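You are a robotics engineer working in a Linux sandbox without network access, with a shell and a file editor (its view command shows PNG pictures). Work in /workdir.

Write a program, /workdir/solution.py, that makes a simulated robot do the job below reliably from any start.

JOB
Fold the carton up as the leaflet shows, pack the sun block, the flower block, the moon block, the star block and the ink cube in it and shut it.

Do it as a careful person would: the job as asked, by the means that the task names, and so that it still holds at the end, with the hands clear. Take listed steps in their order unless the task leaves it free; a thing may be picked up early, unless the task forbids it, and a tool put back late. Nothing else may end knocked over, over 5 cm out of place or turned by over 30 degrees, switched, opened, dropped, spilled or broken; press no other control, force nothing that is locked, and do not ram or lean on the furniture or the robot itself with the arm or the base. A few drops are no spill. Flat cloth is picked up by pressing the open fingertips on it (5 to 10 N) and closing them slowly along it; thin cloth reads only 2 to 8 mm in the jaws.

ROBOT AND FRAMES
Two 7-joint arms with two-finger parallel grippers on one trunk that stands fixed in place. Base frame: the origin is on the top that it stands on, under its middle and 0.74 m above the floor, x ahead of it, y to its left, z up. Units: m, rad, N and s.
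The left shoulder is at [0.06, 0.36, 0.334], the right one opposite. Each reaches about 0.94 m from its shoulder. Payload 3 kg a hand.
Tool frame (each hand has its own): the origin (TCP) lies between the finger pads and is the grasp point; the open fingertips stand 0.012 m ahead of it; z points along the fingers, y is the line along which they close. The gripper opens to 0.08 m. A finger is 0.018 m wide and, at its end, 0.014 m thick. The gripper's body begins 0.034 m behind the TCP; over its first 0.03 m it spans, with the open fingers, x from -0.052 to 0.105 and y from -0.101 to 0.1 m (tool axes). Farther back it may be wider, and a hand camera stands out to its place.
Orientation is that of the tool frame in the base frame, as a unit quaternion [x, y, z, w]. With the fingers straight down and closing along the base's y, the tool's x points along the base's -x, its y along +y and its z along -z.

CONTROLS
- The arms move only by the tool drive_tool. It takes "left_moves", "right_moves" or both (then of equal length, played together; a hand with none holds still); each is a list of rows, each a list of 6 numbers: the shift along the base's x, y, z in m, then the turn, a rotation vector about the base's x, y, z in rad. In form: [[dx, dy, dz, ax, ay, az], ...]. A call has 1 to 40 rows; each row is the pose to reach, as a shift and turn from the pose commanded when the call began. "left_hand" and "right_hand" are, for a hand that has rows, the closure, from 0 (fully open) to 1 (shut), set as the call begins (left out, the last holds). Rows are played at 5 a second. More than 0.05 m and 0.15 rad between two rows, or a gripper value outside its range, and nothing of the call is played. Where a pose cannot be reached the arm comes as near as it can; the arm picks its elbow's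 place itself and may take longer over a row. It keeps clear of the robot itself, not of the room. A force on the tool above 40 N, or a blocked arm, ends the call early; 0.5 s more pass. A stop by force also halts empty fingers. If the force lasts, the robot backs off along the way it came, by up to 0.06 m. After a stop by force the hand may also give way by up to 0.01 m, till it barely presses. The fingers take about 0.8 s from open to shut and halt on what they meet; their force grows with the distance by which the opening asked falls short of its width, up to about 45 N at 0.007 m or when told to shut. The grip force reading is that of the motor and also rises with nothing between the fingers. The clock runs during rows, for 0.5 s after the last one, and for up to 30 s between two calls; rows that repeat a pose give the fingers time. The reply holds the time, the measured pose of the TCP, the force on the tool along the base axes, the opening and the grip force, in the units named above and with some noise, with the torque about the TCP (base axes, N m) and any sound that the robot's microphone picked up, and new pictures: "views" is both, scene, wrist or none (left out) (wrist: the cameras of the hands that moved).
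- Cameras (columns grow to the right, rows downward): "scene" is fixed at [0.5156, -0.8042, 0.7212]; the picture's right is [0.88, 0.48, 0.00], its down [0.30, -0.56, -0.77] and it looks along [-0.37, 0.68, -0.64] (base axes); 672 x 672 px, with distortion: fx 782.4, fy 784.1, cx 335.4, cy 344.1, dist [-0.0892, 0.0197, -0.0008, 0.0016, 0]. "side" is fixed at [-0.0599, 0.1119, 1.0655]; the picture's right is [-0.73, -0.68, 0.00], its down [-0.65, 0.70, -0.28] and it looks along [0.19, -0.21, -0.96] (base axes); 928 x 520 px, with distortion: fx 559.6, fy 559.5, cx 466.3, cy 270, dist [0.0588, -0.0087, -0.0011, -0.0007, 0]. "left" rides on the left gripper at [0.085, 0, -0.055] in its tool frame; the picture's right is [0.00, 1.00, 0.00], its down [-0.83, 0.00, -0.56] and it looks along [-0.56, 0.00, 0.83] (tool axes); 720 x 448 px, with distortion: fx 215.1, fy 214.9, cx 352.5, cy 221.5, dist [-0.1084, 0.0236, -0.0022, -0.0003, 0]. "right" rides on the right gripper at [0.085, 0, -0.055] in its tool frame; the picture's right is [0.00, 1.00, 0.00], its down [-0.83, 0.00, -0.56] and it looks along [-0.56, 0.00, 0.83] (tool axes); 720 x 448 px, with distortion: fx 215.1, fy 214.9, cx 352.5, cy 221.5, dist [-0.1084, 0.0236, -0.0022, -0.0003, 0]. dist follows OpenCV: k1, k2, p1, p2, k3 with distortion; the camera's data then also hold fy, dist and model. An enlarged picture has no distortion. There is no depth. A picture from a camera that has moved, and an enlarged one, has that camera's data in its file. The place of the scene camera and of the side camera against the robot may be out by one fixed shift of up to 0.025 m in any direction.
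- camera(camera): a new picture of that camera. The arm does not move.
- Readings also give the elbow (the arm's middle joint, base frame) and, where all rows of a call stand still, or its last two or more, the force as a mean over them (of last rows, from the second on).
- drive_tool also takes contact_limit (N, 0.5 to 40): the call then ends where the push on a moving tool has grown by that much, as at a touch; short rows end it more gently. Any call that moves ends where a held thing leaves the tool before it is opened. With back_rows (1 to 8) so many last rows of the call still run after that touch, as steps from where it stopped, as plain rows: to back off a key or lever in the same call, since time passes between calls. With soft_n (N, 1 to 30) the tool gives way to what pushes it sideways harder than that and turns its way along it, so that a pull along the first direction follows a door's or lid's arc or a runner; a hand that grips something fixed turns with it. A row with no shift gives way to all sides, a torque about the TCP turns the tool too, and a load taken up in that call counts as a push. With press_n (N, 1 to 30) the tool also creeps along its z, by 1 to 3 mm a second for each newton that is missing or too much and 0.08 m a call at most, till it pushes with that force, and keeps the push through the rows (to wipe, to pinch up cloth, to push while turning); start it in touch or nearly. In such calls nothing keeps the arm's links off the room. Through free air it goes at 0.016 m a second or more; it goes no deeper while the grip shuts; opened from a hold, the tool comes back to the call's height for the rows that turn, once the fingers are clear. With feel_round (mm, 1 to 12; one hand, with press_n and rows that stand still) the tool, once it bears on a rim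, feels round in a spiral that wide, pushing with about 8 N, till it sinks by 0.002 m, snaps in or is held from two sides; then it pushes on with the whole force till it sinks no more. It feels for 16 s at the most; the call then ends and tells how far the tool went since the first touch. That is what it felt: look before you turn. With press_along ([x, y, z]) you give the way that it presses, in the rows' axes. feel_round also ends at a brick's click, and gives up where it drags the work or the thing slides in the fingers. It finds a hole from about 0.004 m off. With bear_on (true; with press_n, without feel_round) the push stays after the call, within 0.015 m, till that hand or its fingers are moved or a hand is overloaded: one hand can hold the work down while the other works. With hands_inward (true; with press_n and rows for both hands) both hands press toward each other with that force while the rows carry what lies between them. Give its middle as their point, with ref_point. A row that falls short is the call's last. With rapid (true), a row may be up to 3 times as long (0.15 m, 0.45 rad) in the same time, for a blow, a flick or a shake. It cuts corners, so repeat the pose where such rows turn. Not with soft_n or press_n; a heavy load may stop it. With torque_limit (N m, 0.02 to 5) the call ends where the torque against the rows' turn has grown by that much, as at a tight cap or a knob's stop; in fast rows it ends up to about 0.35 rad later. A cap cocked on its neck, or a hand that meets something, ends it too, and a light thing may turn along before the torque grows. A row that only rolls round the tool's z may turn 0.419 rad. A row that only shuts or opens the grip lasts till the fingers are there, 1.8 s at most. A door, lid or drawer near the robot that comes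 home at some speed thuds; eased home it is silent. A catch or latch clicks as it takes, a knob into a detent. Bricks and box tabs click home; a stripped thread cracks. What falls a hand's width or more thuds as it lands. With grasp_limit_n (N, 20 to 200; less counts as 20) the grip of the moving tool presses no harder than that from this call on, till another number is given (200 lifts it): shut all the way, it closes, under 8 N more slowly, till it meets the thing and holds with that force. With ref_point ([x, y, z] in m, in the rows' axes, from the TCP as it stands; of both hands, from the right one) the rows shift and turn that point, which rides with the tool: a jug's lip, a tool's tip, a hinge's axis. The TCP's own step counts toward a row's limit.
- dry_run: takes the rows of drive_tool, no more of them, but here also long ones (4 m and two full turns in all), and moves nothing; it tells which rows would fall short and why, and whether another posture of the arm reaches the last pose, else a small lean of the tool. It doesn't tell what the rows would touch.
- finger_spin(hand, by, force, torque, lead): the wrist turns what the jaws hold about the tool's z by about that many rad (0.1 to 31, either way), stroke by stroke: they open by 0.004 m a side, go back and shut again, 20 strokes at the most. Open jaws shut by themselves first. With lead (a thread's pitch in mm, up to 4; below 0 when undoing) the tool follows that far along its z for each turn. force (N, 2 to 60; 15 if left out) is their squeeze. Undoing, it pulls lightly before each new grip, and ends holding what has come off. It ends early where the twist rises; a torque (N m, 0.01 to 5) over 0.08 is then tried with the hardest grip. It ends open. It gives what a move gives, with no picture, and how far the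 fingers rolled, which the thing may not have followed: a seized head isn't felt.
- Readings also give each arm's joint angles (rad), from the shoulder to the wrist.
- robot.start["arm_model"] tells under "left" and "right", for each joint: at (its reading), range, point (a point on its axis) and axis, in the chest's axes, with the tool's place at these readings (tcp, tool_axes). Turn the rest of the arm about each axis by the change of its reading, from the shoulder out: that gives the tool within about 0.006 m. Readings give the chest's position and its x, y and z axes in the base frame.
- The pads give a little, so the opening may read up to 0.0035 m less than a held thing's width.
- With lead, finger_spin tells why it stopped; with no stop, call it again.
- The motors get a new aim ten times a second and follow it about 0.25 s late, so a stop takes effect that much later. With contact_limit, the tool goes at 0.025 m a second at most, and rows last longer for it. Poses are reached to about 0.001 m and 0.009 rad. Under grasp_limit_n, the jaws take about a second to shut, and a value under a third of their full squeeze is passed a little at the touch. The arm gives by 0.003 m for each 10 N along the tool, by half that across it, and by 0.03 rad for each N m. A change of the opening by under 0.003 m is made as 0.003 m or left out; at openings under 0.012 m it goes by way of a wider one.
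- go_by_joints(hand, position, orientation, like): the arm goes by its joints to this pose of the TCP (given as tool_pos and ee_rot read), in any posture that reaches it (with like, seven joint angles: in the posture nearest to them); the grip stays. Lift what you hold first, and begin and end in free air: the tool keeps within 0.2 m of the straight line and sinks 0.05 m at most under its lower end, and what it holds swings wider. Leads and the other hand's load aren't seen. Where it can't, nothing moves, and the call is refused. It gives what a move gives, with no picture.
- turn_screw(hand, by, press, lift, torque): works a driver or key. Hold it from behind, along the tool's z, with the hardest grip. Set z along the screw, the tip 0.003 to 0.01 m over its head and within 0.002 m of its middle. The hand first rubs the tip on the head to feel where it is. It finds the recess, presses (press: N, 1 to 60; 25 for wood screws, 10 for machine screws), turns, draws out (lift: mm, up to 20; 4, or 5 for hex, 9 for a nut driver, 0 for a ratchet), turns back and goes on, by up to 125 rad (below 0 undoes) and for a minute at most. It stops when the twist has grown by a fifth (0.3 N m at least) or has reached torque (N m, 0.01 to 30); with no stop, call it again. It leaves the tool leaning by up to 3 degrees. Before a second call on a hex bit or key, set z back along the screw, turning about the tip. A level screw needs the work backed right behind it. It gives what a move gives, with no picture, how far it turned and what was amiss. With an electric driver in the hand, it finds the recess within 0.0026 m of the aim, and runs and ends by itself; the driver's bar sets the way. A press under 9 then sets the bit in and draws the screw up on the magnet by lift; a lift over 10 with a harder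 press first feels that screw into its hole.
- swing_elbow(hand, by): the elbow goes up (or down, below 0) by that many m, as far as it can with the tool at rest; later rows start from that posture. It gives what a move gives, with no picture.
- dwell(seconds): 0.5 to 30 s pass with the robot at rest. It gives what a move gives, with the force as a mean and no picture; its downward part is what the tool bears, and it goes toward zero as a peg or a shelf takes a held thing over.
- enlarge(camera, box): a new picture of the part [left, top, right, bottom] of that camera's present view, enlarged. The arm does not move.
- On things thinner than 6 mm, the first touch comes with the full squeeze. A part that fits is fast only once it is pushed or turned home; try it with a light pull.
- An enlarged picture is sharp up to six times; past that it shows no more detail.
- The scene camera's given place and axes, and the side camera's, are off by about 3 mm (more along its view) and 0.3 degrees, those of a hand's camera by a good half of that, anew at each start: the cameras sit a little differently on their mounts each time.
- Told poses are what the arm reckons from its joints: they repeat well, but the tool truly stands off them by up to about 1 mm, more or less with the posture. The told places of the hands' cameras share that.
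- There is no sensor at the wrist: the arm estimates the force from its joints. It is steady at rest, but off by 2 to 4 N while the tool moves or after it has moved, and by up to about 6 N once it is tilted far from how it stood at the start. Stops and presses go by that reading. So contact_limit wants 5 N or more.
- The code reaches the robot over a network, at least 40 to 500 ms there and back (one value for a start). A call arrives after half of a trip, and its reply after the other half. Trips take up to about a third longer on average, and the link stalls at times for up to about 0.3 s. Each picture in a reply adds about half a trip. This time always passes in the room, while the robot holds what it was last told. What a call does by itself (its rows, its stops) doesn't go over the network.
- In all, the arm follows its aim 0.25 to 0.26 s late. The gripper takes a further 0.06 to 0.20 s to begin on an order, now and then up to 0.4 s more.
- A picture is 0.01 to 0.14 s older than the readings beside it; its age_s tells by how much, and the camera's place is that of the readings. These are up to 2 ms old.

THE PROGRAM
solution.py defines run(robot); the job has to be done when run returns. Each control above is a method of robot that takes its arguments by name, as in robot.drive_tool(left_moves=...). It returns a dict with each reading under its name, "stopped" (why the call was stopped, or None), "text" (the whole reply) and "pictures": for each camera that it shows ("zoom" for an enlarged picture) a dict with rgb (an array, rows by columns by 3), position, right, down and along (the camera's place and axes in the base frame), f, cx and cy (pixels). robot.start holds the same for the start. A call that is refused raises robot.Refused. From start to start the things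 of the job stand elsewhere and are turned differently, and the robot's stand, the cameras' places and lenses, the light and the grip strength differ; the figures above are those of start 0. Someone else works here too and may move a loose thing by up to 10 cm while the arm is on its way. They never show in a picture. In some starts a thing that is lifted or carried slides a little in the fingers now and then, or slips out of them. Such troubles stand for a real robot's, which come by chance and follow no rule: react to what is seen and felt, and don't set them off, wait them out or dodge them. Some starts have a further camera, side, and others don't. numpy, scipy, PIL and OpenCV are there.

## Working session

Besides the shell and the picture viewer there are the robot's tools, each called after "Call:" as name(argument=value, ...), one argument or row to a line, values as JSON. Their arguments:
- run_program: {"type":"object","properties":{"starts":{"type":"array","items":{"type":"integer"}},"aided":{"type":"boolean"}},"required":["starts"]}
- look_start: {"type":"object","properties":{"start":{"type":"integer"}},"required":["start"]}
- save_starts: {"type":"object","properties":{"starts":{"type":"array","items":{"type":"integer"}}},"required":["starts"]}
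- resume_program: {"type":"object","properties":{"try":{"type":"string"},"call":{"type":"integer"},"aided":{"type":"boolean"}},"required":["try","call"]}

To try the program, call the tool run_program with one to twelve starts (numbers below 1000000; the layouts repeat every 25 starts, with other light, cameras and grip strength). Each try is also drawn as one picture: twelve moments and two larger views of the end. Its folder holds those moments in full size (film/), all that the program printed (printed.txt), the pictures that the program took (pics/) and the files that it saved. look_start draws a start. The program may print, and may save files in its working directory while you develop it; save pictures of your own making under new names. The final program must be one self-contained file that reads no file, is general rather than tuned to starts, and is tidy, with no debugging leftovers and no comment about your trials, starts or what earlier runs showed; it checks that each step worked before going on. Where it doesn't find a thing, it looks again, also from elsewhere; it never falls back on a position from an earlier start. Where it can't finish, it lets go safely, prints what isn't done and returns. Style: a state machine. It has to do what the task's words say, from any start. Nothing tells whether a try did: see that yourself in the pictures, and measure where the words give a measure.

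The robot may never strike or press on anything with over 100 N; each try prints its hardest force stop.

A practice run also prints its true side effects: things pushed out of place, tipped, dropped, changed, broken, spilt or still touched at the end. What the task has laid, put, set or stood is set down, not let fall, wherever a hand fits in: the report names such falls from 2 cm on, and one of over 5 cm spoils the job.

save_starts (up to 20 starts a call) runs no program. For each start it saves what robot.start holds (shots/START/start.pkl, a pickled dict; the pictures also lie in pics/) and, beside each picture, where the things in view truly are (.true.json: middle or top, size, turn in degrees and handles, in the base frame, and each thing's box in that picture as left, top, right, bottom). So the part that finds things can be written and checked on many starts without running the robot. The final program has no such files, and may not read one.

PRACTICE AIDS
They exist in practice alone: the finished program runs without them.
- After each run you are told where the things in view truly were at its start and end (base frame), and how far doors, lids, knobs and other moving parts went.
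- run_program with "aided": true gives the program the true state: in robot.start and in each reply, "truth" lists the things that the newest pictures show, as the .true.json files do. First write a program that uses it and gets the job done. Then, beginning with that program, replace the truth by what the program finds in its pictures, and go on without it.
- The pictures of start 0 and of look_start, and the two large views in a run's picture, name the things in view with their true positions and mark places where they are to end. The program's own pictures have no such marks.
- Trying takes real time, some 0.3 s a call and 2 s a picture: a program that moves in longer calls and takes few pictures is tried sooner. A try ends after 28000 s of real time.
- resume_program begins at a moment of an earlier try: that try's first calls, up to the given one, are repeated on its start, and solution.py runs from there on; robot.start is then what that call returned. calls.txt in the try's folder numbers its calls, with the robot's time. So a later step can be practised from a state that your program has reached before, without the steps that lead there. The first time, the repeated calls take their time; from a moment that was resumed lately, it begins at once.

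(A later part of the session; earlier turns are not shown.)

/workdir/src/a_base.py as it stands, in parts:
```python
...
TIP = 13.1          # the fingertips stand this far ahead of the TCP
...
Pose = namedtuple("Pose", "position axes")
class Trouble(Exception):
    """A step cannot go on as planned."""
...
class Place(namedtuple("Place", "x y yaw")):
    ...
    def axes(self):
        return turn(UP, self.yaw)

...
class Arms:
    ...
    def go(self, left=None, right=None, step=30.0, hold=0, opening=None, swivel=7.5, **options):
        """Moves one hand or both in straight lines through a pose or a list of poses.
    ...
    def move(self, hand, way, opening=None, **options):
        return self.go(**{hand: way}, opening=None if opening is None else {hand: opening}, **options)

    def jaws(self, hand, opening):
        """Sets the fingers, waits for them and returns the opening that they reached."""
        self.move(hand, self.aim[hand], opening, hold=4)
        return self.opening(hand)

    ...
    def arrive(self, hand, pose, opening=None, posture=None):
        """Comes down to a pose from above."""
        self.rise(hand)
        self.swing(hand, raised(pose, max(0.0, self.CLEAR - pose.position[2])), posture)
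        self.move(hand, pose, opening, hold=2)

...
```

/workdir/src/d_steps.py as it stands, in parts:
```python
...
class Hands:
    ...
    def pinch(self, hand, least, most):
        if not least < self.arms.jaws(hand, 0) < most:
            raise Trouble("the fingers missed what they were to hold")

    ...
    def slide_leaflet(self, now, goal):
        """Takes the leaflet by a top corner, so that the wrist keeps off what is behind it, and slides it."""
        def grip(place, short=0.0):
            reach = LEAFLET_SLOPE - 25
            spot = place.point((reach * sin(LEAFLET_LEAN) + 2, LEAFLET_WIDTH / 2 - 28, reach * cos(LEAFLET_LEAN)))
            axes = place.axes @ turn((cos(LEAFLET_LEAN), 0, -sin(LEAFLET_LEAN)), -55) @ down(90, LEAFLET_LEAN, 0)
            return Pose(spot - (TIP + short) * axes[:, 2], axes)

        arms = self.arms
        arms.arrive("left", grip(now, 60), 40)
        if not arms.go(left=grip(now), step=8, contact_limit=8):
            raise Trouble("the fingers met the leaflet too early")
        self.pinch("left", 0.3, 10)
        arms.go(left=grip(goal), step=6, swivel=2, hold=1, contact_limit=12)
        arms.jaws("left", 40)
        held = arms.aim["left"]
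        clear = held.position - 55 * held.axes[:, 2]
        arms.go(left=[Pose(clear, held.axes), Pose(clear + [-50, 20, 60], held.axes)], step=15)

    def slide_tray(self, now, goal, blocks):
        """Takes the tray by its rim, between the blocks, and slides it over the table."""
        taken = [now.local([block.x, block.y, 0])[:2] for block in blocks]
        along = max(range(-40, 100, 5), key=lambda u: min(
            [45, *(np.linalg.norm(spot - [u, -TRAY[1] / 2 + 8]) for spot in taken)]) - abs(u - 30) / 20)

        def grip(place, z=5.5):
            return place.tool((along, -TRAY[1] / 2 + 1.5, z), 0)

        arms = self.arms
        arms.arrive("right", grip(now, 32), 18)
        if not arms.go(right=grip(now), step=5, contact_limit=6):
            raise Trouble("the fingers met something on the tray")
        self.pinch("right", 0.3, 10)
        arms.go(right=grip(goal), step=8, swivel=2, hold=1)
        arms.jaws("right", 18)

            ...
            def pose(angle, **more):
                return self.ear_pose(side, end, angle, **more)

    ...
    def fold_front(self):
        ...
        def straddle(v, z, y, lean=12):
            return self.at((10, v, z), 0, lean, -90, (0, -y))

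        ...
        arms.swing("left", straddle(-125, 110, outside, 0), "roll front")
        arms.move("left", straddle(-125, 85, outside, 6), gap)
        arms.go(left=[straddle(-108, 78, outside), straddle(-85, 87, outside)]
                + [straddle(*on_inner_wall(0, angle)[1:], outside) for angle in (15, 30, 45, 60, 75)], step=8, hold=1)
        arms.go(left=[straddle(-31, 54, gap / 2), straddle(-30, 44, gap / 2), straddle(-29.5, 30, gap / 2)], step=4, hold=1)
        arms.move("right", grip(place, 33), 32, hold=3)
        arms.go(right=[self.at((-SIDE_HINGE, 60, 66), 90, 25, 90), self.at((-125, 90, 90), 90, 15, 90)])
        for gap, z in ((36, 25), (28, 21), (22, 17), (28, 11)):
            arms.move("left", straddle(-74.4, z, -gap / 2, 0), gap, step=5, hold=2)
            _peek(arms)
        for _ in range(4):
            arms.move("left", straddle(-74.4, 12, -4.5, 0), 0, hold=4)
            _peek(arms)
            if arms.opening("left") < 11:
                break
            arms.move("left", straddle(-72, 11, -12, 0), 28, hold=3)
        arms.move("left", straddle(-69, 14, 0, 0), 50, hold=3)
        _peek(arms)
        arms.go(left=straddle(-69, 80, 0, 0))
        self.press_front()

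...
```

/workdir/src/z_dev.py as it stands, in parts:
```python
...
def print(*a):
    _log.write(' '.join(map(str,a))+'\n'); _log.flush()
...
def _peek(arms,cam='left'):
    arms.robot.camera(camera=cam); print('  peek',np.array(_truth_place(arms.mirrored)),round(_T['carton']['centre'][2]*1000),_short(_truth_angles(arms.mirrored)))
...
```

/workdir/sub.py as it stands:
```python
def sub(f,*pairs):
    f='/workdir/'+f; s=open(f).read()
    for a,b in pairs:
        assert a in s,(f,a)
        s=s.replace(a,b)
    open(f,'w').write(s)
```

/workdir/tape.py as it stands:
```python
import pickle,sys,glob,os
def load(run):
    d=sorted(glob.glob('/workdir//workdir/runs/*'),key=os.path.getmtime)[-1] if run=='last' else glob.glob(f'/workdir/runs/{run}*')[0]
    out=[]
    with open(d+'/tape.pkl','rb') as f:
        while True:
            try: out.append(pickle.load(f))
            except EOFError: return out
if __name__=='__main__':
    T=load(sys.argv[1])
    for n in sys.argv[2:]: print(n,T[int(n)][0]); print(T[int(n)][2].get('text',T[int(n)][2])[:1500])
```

```bash
cd /workdir && ./lg 067 170 190 | head -30; ./lg 067
```

```text
/workdir/runs/067_start7
#170 drive l=252,-59,38 F=0,-1,1 op=36
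#171 camer
  peek [ 262. -116.  180.] 2 fw=88 wt=90 iw=46 fs=90 ffe=90 fbe=83 ns=90 nfe=90 nbe=90
#172 drive l=252,-56,36 F=1,-4,5 op=27
#173 camer
  peek [ 262. -116.  180.] 2 fw=90 wt=98 iw=49 fs=90 ffe=90 fbe=83 ns=90 nfe=90 nbe=90
#174 drive l=252,-52,32 F=1,-2,5 op=22
#175 camer
  peek [ 262. -115.  180.] 2 fw=90 wt=98 iw=59 fs=90 ffe=90 fbe=83 ns=90 nfe=90 nbe=90
#176 drive l=252,-55,25 F=1,-1,2 op=28
#177 camer
  peek [ 262. -115.  180.] 2 fw=90 wt=97 iw=57 fs=90 ffe=90 fbe=83 ns=90 nfe=90 nbe=90
#178 drive l=252,-45,26 F=0,1,6 op=9
#179 camer
  peek [ 262. -114.  180.] 2 fw=90 wt=72 iw=108 fs=88 ffe=90 fbe=83 ns=88 nfe=90 nbe=90
#180 drive l=252,-46,28 F=0,-0,-1 op=50
#181 camer
  peek [ 262. -113.  180.] 2 fw=90 wt=77 iw=102 fs=89 ffe=90 fbe=83 ns=89 nfe=90 nbe=90
#182 drive l=252,-46,93 F=0,0,-0 op=50
#183 drive l=262,-47,83 F=-1,1,1 op=0
#184 drive l=262,-47,70 F=-0,-0,2 op=0
#185 drive l=262,-48,64 F=-3,1,16 op=0 heard: click, click
#186 drive l=262,-47,83 F=-0,-1,0 op=0
#187 drive r=387,-209,140 F=0,-1,-2 op=32
#188 go_by r=350,-480,330 F=-0,-1,-1 op=32
#189 drive l=262,-46,140 F=1,-2,-0 op=0
#190 go_by l=287,-150,260 F=0,0,-1 op=0
/workdir/runs/067_start7
 === live from here
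#171   peek [ 262. -116.  180.] 2 fw=88 wt=90 iw=46 fs=90 ffe=90 fbe=83 ns=90 nfe=90 nbe=90
#173   peek [ 262. -116.  180.] 2 fw=90 wt=98 iw=49 fs=90 ffe=90 fbe=83 ns=90 nfe=90 nbe=90
#175   peek [ 262. -115.  180.] 2 fw=90 wt=98 iw=59 fs=90 ffe=90 fbe=83 ns=90 nfe=90 nbe=90
#177   peek [ 262. -115.  180.] 2 fw=90 wt=97 iw=57 fs=90 ffe=90 fbe=83 ns=90 nfe=90 nbe=90
#179   peek [ 262. -114.  180.] 2 fw=90 wt=72 iw=108 fs=88 ffe=90 fbe=83 ns=88 nfe=90 nbe=90
#181   peek [ 262. -113.  180.] 2 fw=90 wt=77 iw=102 fs=89 ffe=90 fbe=83 ns=89 nfe=90 nbe=90
#185 drive l=262,-48,64 F=-3,1,16 op=0 heard: click, click
#191   truth [ 262. -113.  180.] fw=89 wt=84 iw=95 fs=89 ffe=90 fbe=83 ns=89 nfe=90 nbe=89
#191 STATE fold_wings
#202   truth [251.  55. 180.] fw=89 wt=84 iw=95 fs=89 ffe=90 fbe=83 ns=89 nfe=90 nbe=89
#234   truth [257.  57. 179.] fw=89 wt=84 iw=95 fs=89 ffe=90 fbe=83 fw=95 ns=89 nfe=90 nbe=89 nw=88
#234 STATE fold_back
#245   truth [255. -39. 185.] fw=89 wt=84 iw=95 fs=90 ffe=90 fbe=83 fw=95 ns=89 nfe=90 nbe=89 nw=88
#259   truth [280. -50. 195.] fw=89 wt=84 iw=95 bw=31 fs=90 ffe=90 fbe=85 fw=95 ns=89 nfe=90 nbe=89 nw=88
#259 STATE fold_flap
#270   truth [281. -51. 195.] fw=89 wt=84 iw=95 bw=32 f=68 fs=90 ffe=90 fbe=85 fw=95 ns=89 nfe=90 nbe=89 nw=88
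#270 STATE pack
#272   truth [281. -51. 195.] fw=89 wt=84 iw=95 bw=32 f=68 fs=90 ffe=90 fbe=85 fw=95 ns=89 nfe=90 nbe=89 nw=88
#285   truth [281. -51. 195.] fw=89 wt=84 iw=95 bw=32 f=68 fs=90 ffe=90 fbe=85 fw=95 ns=89 nfe=90 nbe=89 nw=88
#298   truth [281. -51. 195.] fw=89 wt=84 iw=95 bw=32 f=68 fs=90 ffe=90 fbe=85 fw=95 ns=89 nfe=90 nbe=89 nw=88
#311   truth [281. -51. 195.] fw=89 wt=84 iw=95 bw=32 f=68 fs=90 ffe=90 fbe=85 fw=95 ns=89 nfe=90 nbe=89 nw=88
#324   truth [281. -51. 195.] fw=89 wt=84 iw=95 bw=32 f=68 fs=90 ffe=90 fbe=85 fw=95 ns=89 nfe=90 nbe=89 nw=88
#337   truth [280. -50. 195.] fw=89 wt=84 iw=95 bw=32 f=68 fs=90 ffe=90 fbe=85 fw=95 ns=89 nfe=90 nbe=89 nw=88
#337 STATE shut
#362   truth [274. -48. 194.] fw=89 wt=84 iw=95 bw=87 l=93 f=87 fs=90 ffe=90 fbe=89 fw=95 ns=89 nfe=90 nbe=90 nw=88
#362 STATE put_back
#372   truth [197. -67. 194.] fw=89 wt=84 iw=95 bw=87 l=93 f=87 fs=90 ffe=90 fbe=89 fw=95 ns=89 nfe=90 nbe=90 nw=88
#372 STATE return_tray
#384 STATE return_leaflet
#390 drive l=591,-58,252 F=0,-1,-1 op=40 STOP stopped in row 8 (left hand): the force on the tool changed by as much as was asked; the commanded pose now lies on the 
#390 Traceback (most recent call last):
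#390   File "solution.py", line 1011, in run
#390   File "solution.py", line 937, in run
#390   File "solution.py", line 924, in return_leaflet
#390   File "solution.py", line 438, in slide_leaflet
#390 <run_path>.Trouble: the fingers met the leaflet too early
```

View /workdir/runs/067_start7/film.png

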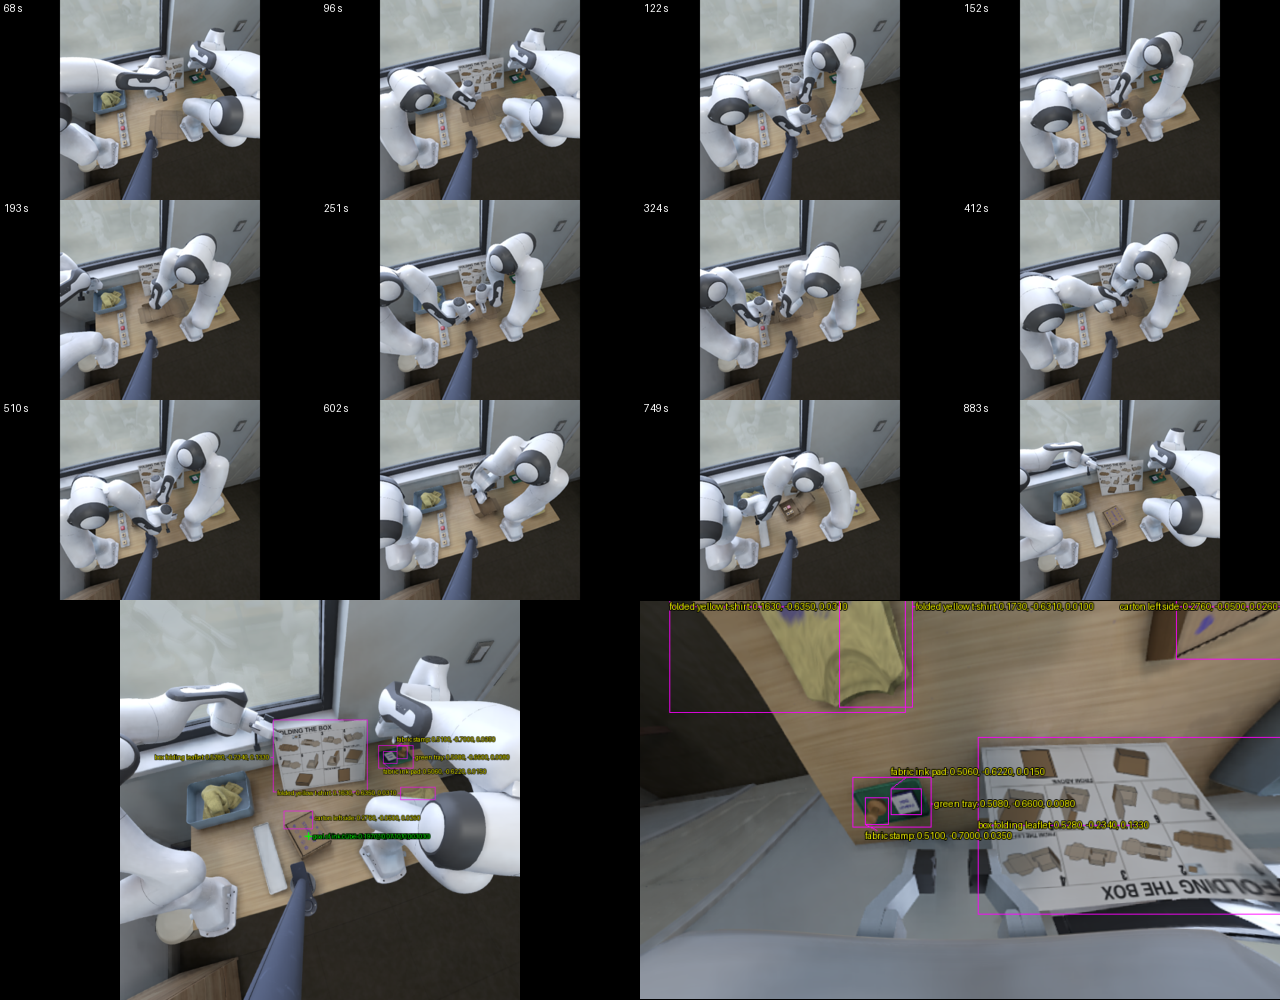

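```bash
cd /workdir && sed -n '/^#5 /,/^#17 /p;/^#384 /,/^#391 /p' runs/067*/log.txt | grep '^#' | cut -c1-150; python3 -c "
from tape import load
T=load('067')
for i,e in enumerate(T):
    for t in e[2].get('truth') or []:
        if 'leaflet' in t['name']: print(i,e[0],{k:v for k,v in t.items() if k not in ('name','box')})
" | cut -c1-250 | head -20
```

```text
#5 go_by r=350,-480,330 F=-1,-2,1 op=80
#6 go_by l=440,-130,420 F=-1,1,1 op=80
#7 camer
#8 go_by l=473,-16,280 F=-1,-0,-1 op=80
#9 drive l=473,-16,280 F=-1,-0,-0 op=40
#10 drive l=454,-64,250 F=0,0,0 op=40
#11 drive l=454,-64,250 F=-0,-0,2 op=3
#12 drive l=586,-61,250 F=-1,-0,-0 op=3
#13 drive l=586,-61,250 F=-0,-1,-0 op=40
#14 drive l=552,3,336 F=0,-0,-1 op=40
#15 go_by l=440,-130,420 F=1,0,-0 op=40
#16 camer
#17 go_by l=380,300,330 F=1,-2,0 op=40
#384 enlar
#385 go_by r=350,-481,330 F=1,-1,-1 op=18
#386 go_by l=440,-131,420 F=-0,1,-1 op=64
#387 camer
#388 go_by l=607,-13,280 F=-0,0,-2 op=64
#389 drive l=608,-13,280 F=-0,0,-2 op=40
#390 drive l=591,-58,252 F=0,-1,-1 op=40 STOP stopped in row 8 (left hand): the force on the tool changed by as much as was asked; the commanded pose 
0 start {'centre': [0.401, -0.256, 0.133], 'size': [0.42, 0.193, 0.265], 'yaw': -91.0, 'tilt': 0, 'foot_top_z': [0.0, 0.265]}
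1 drive_tool {'centre': [0.401, -0.256, 0.133], 'size': [0.42, 0.193, 0.265], 'yaw': -91.0, 'tilt': 0, 'foot_top_z': [0.0, 0.265]}
2 go_by_joints {'centre': [0.401, -0.256, 0.133], 'size': [0.42, 0.193, 0.265], 'yaw': -91.0, 'tilt': 0, 'foot_top_z': [0.0, 0.265]}
3 go_by_joints {'centre': [0.401, -0.256, 0.133], 'size': [0.42, 0.193, 0.265], 'yaw': -91.0, 'tilt': 0, 'foot_top_z': [0.0, 0.265]}
4 camera {'centre': [0.401, -0.256, 0.133], 'size': [0.42, 0.193, 0.265], 'yaw': -91.0, 'tilt': 0, 'foot_top_z': [0.0, 0.265]}
5 go_by_joints {'centre': [0.401, -0.256, 0.133], 'size': [0.42, 0.193, 0.265], 'yaw': -91.0, 'tilt': 0, 'foot_top_z': [0.0, 0.265]}
6 go_by_joints {'centre': [0.401, -0.256, 0.133], 'size': [0.42, 0.193, 0.265], 'yaw': -91.0, 'tilt': 0, 'foot_top_z': [0.0, 0.265]}
7 camera {'centre': [0.401, -0.256, 0.133], 'size': [0.42, 0.193, 0.265], 'yaw': -91.0, 'tilt': 0, 'foot_top_z': [0.0, 0.265]}
8 go_by_joints {'centre': [0.401, -0.256, 0.133], 'size': [0.42, 0.193, 0.265], 'yaw': -91.0, 'tilt': 0, 'foot_top_z': [0.0, 0.265]}
9 drive_tool {'centre': [0.401, -0.256, 0.133], 'size': [0.42, 0.193, 0.265], 'yaw': -91.0, 'tilt': 0, 'foot_top_z': [0.0, 0.265]}
10 drive_tool {'centre': [0.401, -0.256, 0.133], 'size': [0.42, 0.193, 0.265], 'yaw': -91.0, 'tilt': 0, 'foot_top_z': [0.0, 0.265]}
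11 drive_tool {'centre': [0.402, -0.256, 0.133], 'size': [0.42, 0.193, 0.265], 'yaw': -92.0, 'tilt': 0, 'foot_top_z': [0.0, 0.265]}
12 drive_tool {'centre': [0.536, -0.253, 0.133], 'size': [0.42, 0.193, 0.265], 'yaw': -91.0, 'tilt': 0, 'foot_top_z': [0.0, 0.265]}
13 drive_tool {'centre': [0.536, -0.253, 0.133], 'size': [0.42, 0.193, 0.265], 'yaw': -91.0, 'tilt': 0, 'foot_top_z': [0.0, 0.265]}
14 drive_tool {'centre': [0.536, -0.253, 0.133], 'size': [0.42, 0.193, 0.265], 'yaw': -91.0, 'tilt': 0, 'foot_top_z': [0.0, 0.265]}
15 go_by_joints {'centre': [0.536, -0.253, 0.133], 'size': [0.42, 0.193, 0.265], 'yaw': -91.0, 'tilt': 0, 'foot_top_z': [0.0, 0.265]}
16 camera {'centre': [0.536, -0.253, 0.133], 'size': [0.42, 0.193, 0.265], 'yaw': -91.0, 'tilt': 0, 'foot_top_z': [0.0, 0.265]}
17 go_by_joints {'centre': [0.536, -0.253, 0.133], 'size': [0.42, 0.193, 0.265], 'yaw': -91.0, 'tilt': 0, 'foot_top_z': [0.0, 0.265]}
29 go_by_joints {'centre': [0.536, -0.253, 0.133], 'size': [0.42, 0.193, 0.265], 'yaw': -91.0, 'tilt': 0, 'foot_top_z': [0.0, 0.265]}
38 drive_tool {'centre': [0.536, -0.253, 0.133], 'size': [0.42, 0.193, 0.265], 'yaw': -91.0, 'tilt': 0, 'foot_top_z': [0.0, 0.265]}
```

```bash
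cd /workdir && python3 -c "
from tape import load
T=load('067'); last=None
for i,e in enumerate(T):
    for t in e[2].get('truth') or []:
        if 'leaflet' in t['name'] and (t['centre'],t['yaw'])!=last: last=(t['centre'],t['yaw']); print(i,e[0],last,t['tilt'],e[2].get('left_tool_pos'),e[2].get('right_tool_pos'))
for i in (389,390): print([l for l in T[i][2]['text'].split('\n') if l.startswith(('left_w','left_j','the','stop'))])
" | cut -c1-350 | head -20
```

```text
0 start ([0.401, -0.256, 0.133], -91.0) 0 [0.519, 0.4262, 0.2345] [0.5934, -0.1835, 0.329]
11 drive_tool ([0.402, -0.256, 0.133], -92.0) 0 [0.4541, -0.0644, 0.2501] [0.3501, -0.4797, 0.3298]
12 drive_tool ([0.536, -0.253, 0.133], -91.0) 0 [0.5861, -0.0614, 0.2501] [0.3501, -0.4797, 0.3298]
388 go_by_joints ([0.529, -0.231, 0.133], -97.0) 0 [0.6074, -0.0127, 0.2795] [0.3504, -0.4803, 0.3302]
390 drive_tool ([0.528, -0.234, 0.133], -97.0) 0 [0.5909, -0.0585, 0.2517] [0.3503, -0.4804, 0.3302]
['left_wrist_force: [-0.2, 0.3, -1.9]', 'left_joint angles: [-0.321, 0.588, 0.824, 1.798, 0.766, 1.012, -1.367]']
['left_wrist_force: [0.2, -0.7, -1.2]', 'left_joint angles: [-0.232, 0.649, 0.827, 1.803, 0.777, 0.899, -1.372]', "stopped in row 8 (left hand): the force on the tool changed by as much as was asked; the commanded pose now lies on the row's line, as far along as the tool got"]
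```

```bash
cd /workdir && python3 - <<'E'
from sub import sub
s=open('src/d_steps.py').read()
a=s.index('        arms = self.arms\n        arms.arrive("left", grip(now, 60), 40)'); b=s.index('    def slide_tray')
s=s[:a]+'''        def clear(pose):
            back = pose.position - 55 * pose.axes[:, 2]
            return [Pose(back, pose.axes), Pose(back + [-60, 20, 70], pose.axes)]

        arms = self.arms
        beside, above = clear(grip(now))
        arms.arrive("left", above, 40)
        arms.go(left=beside)
        if not arms.go(left=grip(now), step=8, contact_limit=8):
            raise Trouble("the fingers met the leaflet too early")
        self.pinch("left", 0.3, 10)
        arms.go(left=grip(goal), step=6, swivel=2, hold=1, contact_limit=12)
        arms.jaws("left", 40)
        arms.go(left=clear(arms.aim["left"]), step=15)

'''+s[b:]
open('src/d_steps.py','w').write(s)
sub('src/d_steps.py',('def grip(place, short=0.0):\n            reach = LEAFLET','def grip(place):\n            reach = LEAFLET'),('(TIP + short) * axes','TIP * axes'),
('''step=5, hold=2)
            _peek(arms)
        for _ in range(4):
            arms.move("left", straddle(-74.4, 12, -4.5, 0), 0, hold=4)
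            _peek(arms)
''','''step=5, hold=2)
        for _ in range(4):
            arms.move("left", straddle(-74.4, 12, -4.5, 0), 0, hold=4)
'''),('''50, hold=3)
        _peek(arms)
''','''50, hold=3)
'''))
E
cat mz.py tape.py; python3 - <<'E'
import sys; sys.path.insert(0,'/workdir')
from tape import load
T=load('067')
for i,e in enumerate(T):
    if e[2].get('pictures'): print(i,e[0],e[1],list(e[2]['pictures']))
E
```

```text
import cv2,glob,numpy as np,sys,os
d=max(glob.glob('/workdir/runs/*'),key=os.path.getmtime); n=int(sys.argv[1]); cols=int(sys.argv[2]); W=int(sys.argv[3]); kinds=sys.argv[4:] or ['zoom']
f=sorted([x for x in glob.glob(d+'/pics/*.png') if any(x.endswith(k+'.png') for k in kinds)],key=lambda x:int(os.path.basename(x).split('_')[0]))[-n:]
H=max(int(W*cv2.imread(x).shape[0]/cv2.imread(x).shape[1]) for x in f); out=np.zeros((H*((len(f)+cols-1)//cols),W*cols,3),'u1')
for i,x in enumerate(f):
    im=cv2.imread(x); im=cv2.resize(im,(W,int(W*im.shape[0]/im.shape[1])),interpolation=cv2.INTER_AREA); cv2.putText(im,os.path.basename(x)[:-4],(4,16),0,0.5,(0,255,255),1)
    out[i//cols*H:i//cols*H+im.shape[0],i%cols*W:i%cols*W+W]=im
cv2.imwrite('/workdir/v/m.png',out)
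import pickle,sys,glob,os
def load(run):
    d=sorted(glob.glob('/workdir//workdir/runs/*'),key=os.path.getmtime)[-1] if run=='last' else glob.glob(f'/workdir/runs/{run}*')[0]
    out=[]
    with open(d+'/tape.pkl','rb') as f:
        while True:
            try: out.append(pickle.load(f))
            except EOFError: return out
if __name__=='__main__':
    T=load(sys.argv[1])
    for n in sys.argv[2:]: print(n,T[int(n)][0]); print(T[int(n)][2].get('text',T[int(n)][2])[:1500])
0 start {} ['scene', 'right', 'left', 'side']
4 camera {'camera': 'left'} ['left']
7 camera {'camera': 'left'} ['left']
16 camera {'camera': 'left'} ['left']
19 enlarge {'camera': 'right', 'box': [163, 47, 580, 306]} ['zoom']
28 enlarge {'camera': 'right', 'box': [163, 48, 578, 306]} ['zoom']
31 enlarge {'camera': 'left', 'box': [49, 0, 495, 277]} ['zoom']
40 enlarge {'camera': 'left', 'box': [38, 0, 493, 283]} ['zoom']
48 enlarge {'camera': 'left', 'box': [135, 71, 500, 298]} ['zoom']
80 enlarge {'camera': 'left', 'box': [149, 72, 513, 299]} ['zoom']
91 enlarge {'camera': 'left', 'box': [171, 72, 535, 299]} ['zoom']
114 enlarge {'camera': 'left', 'box': [172, 73, 536, 299]} ['zoom']
125 enlarge {'camera': 'left', 'box': [171, 73, 535, 300]} ['zoom']
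148 enlarge {'camera': 'left', 'box': [169, 72, 534, 299]} ['zoom']
171 camera {'camera': 'left'} ['left']
173 camera {'camera': 'left'} ['left']
175 camera {'camera': 'left'} ['left']
177 camera {'camera': 'left'} ['left']
179 camera {'camera': 'left'} ['left']
181 camera {'camera': 'left'} ['left']
191 enlarge {'camera': 'left', 'box': [126, 77, 470, 291]} ['zoom']
202 enlarge {'camera': 'left', 'box': [185, 80, 521, 290]} ['zoom']
234 enlarge {'camera': 'left', 'box': [185, 81, 522, 290]} ['zoom']
245 enlarge {'camera': 'left', 'box': [158, 67, 530, 299]} ['zoom']
259 enlarge {'camera': 'right', 'box': [89, 0, 487, 247]} ['zoom']
270 enlarge {'camera': 'right', 'box': [88, 0, 485, 247]} ['zoom']
272 enlarge {'camera': 'right', 'box': [218, 117, 486, 284]} ['zoom']
274 enlarge {'camera': 'right', 'box': [153, 48, 568, 307]} ['zoom']
276 enlarge {'camera': 'right', 'box': [242, 127, 463, 264]} ['zoom']
285 enlarge {'camera': 'right', 'box': [219, 118, 486, 284]} ['zoom']
287 enlarge {'camera': 'right', 'box': [153, 46, 570, 306]} ['zoom']
289 enlarge {'camera': 'right', 'box': [243, 127, 464, 265]} ['zoom']
298 enlarge {'camera': 'right', 'box': [220, 117, 488, 284]} ['zoom']
300 enlarge {'camera': 'right', 'box': [152, 48, 568, 307]} ['zoom']
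302 enlarge {'camera': 'right', 'box': [243, 127, 463, 265]} ['zoom']
311 enlarge {'camera': 'right', 'box': [219, 116, 489, 284]} ['zoom']
313 enlarge {'camera': 'right', 'box': [153, 48, 569, 307]} ['zoom']
315 enlarge {'camera': 'right', 'box': [243, 127, 463, 264]} ['zoom']
324 enlarge {'camera': 'right', 'box': [219, 116, 488, 284]} ['zoom']
326 enlarge {'camera': 'right', 'box': [154, 48, 569, 306]} ['zoom']
328 enlarge {'camera': 'right', 'box': [241, 127, 462, 264]} ['zoom']
337 enlarge {'camera': 'right', 'box': [220, 117, 487, 284]} ['zoom']
362 enlarge {'camera': 'left', 'box': [153, 62, 537, 301]} ['zoom']
372 enlarge {'camera': 'left', 'box': [154, 63, 536, 301]} ['zoom']
375 enlarge {'camera': 'right', 'box': [162, 46, 579, 306]} ['zoom']
384 enlarge {'camera': 'right', 'box': [163, 47, 579, 306]} ['zoom']
387 camera {'camera': 'left'} ['left']
```

```bash
cd /workdir && cat > tm.py <<'E'
"tm.py RUN COLS W call,call,... [camera]: montage of a tape's pictures -> v/m.png"
import sys,cv2,numpy as np
from tape import load
def montage(ims,cols,W,path='/workdir/v/m.png'):
    H=max(int(W*i.shape[0]/i.shape[1]) for _,i in ims); out=np.zeros((H*((len(ims)+cols-1)//cols),W*cols,3),'u1')
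    for k,(t,im) in enumerate(ims):
        im=cv2.resize(im,(W,int(W*im.shape[0]/im.shape[1])),interpolation=cv2.INTER_AREA); cv2.putText(im,str(t),(4,16),0,0.5,(255,255,0),1)
        out[k//cols*H:k//cols*H+im.shape[0],k%cols*W:k%cols*W+W]=im
    cv2.imwrite(path,out[...,::-1])
if __name__=='__main__':
    T=load(sys.argv[1]); ims=[]
    for n in sys.argv[4].split(','):
        P=T[int(n)][2]['pictures']; c=P[sys.argv[5]] if len(sys.argv)>5 else list(P.values())[0]; ims.append((n,cv2.imdecode(np.frombuffer(c['rgb'],'u1'),1))); print(n,ims[-1][1].shape,round(c['f']),end='; ')
    montage(ims,int(sys.argv[2]),int(sys.argv[3]))
E
python3 tm.py 067 3 560 4,7,19,31,48,80,114,148,191,234,259,270
```

```text
4 (448, 720, 3) 215; 7 (448, 720, 3) 215; 19 (450, 720, 3) 328; 31 (450, 720, 3) 306; 48 (450, 720, 3) 378; 80 (450, 720, 3) 380; 114 (450, 720, 3) 381; 148 (450, 720, 3) 379; 191 (450, 720, 3) 400; 234 (450, 720, 3) 415; 259 (450, 720, 3) 343; 270 (450, 720, 3) 344; 
```

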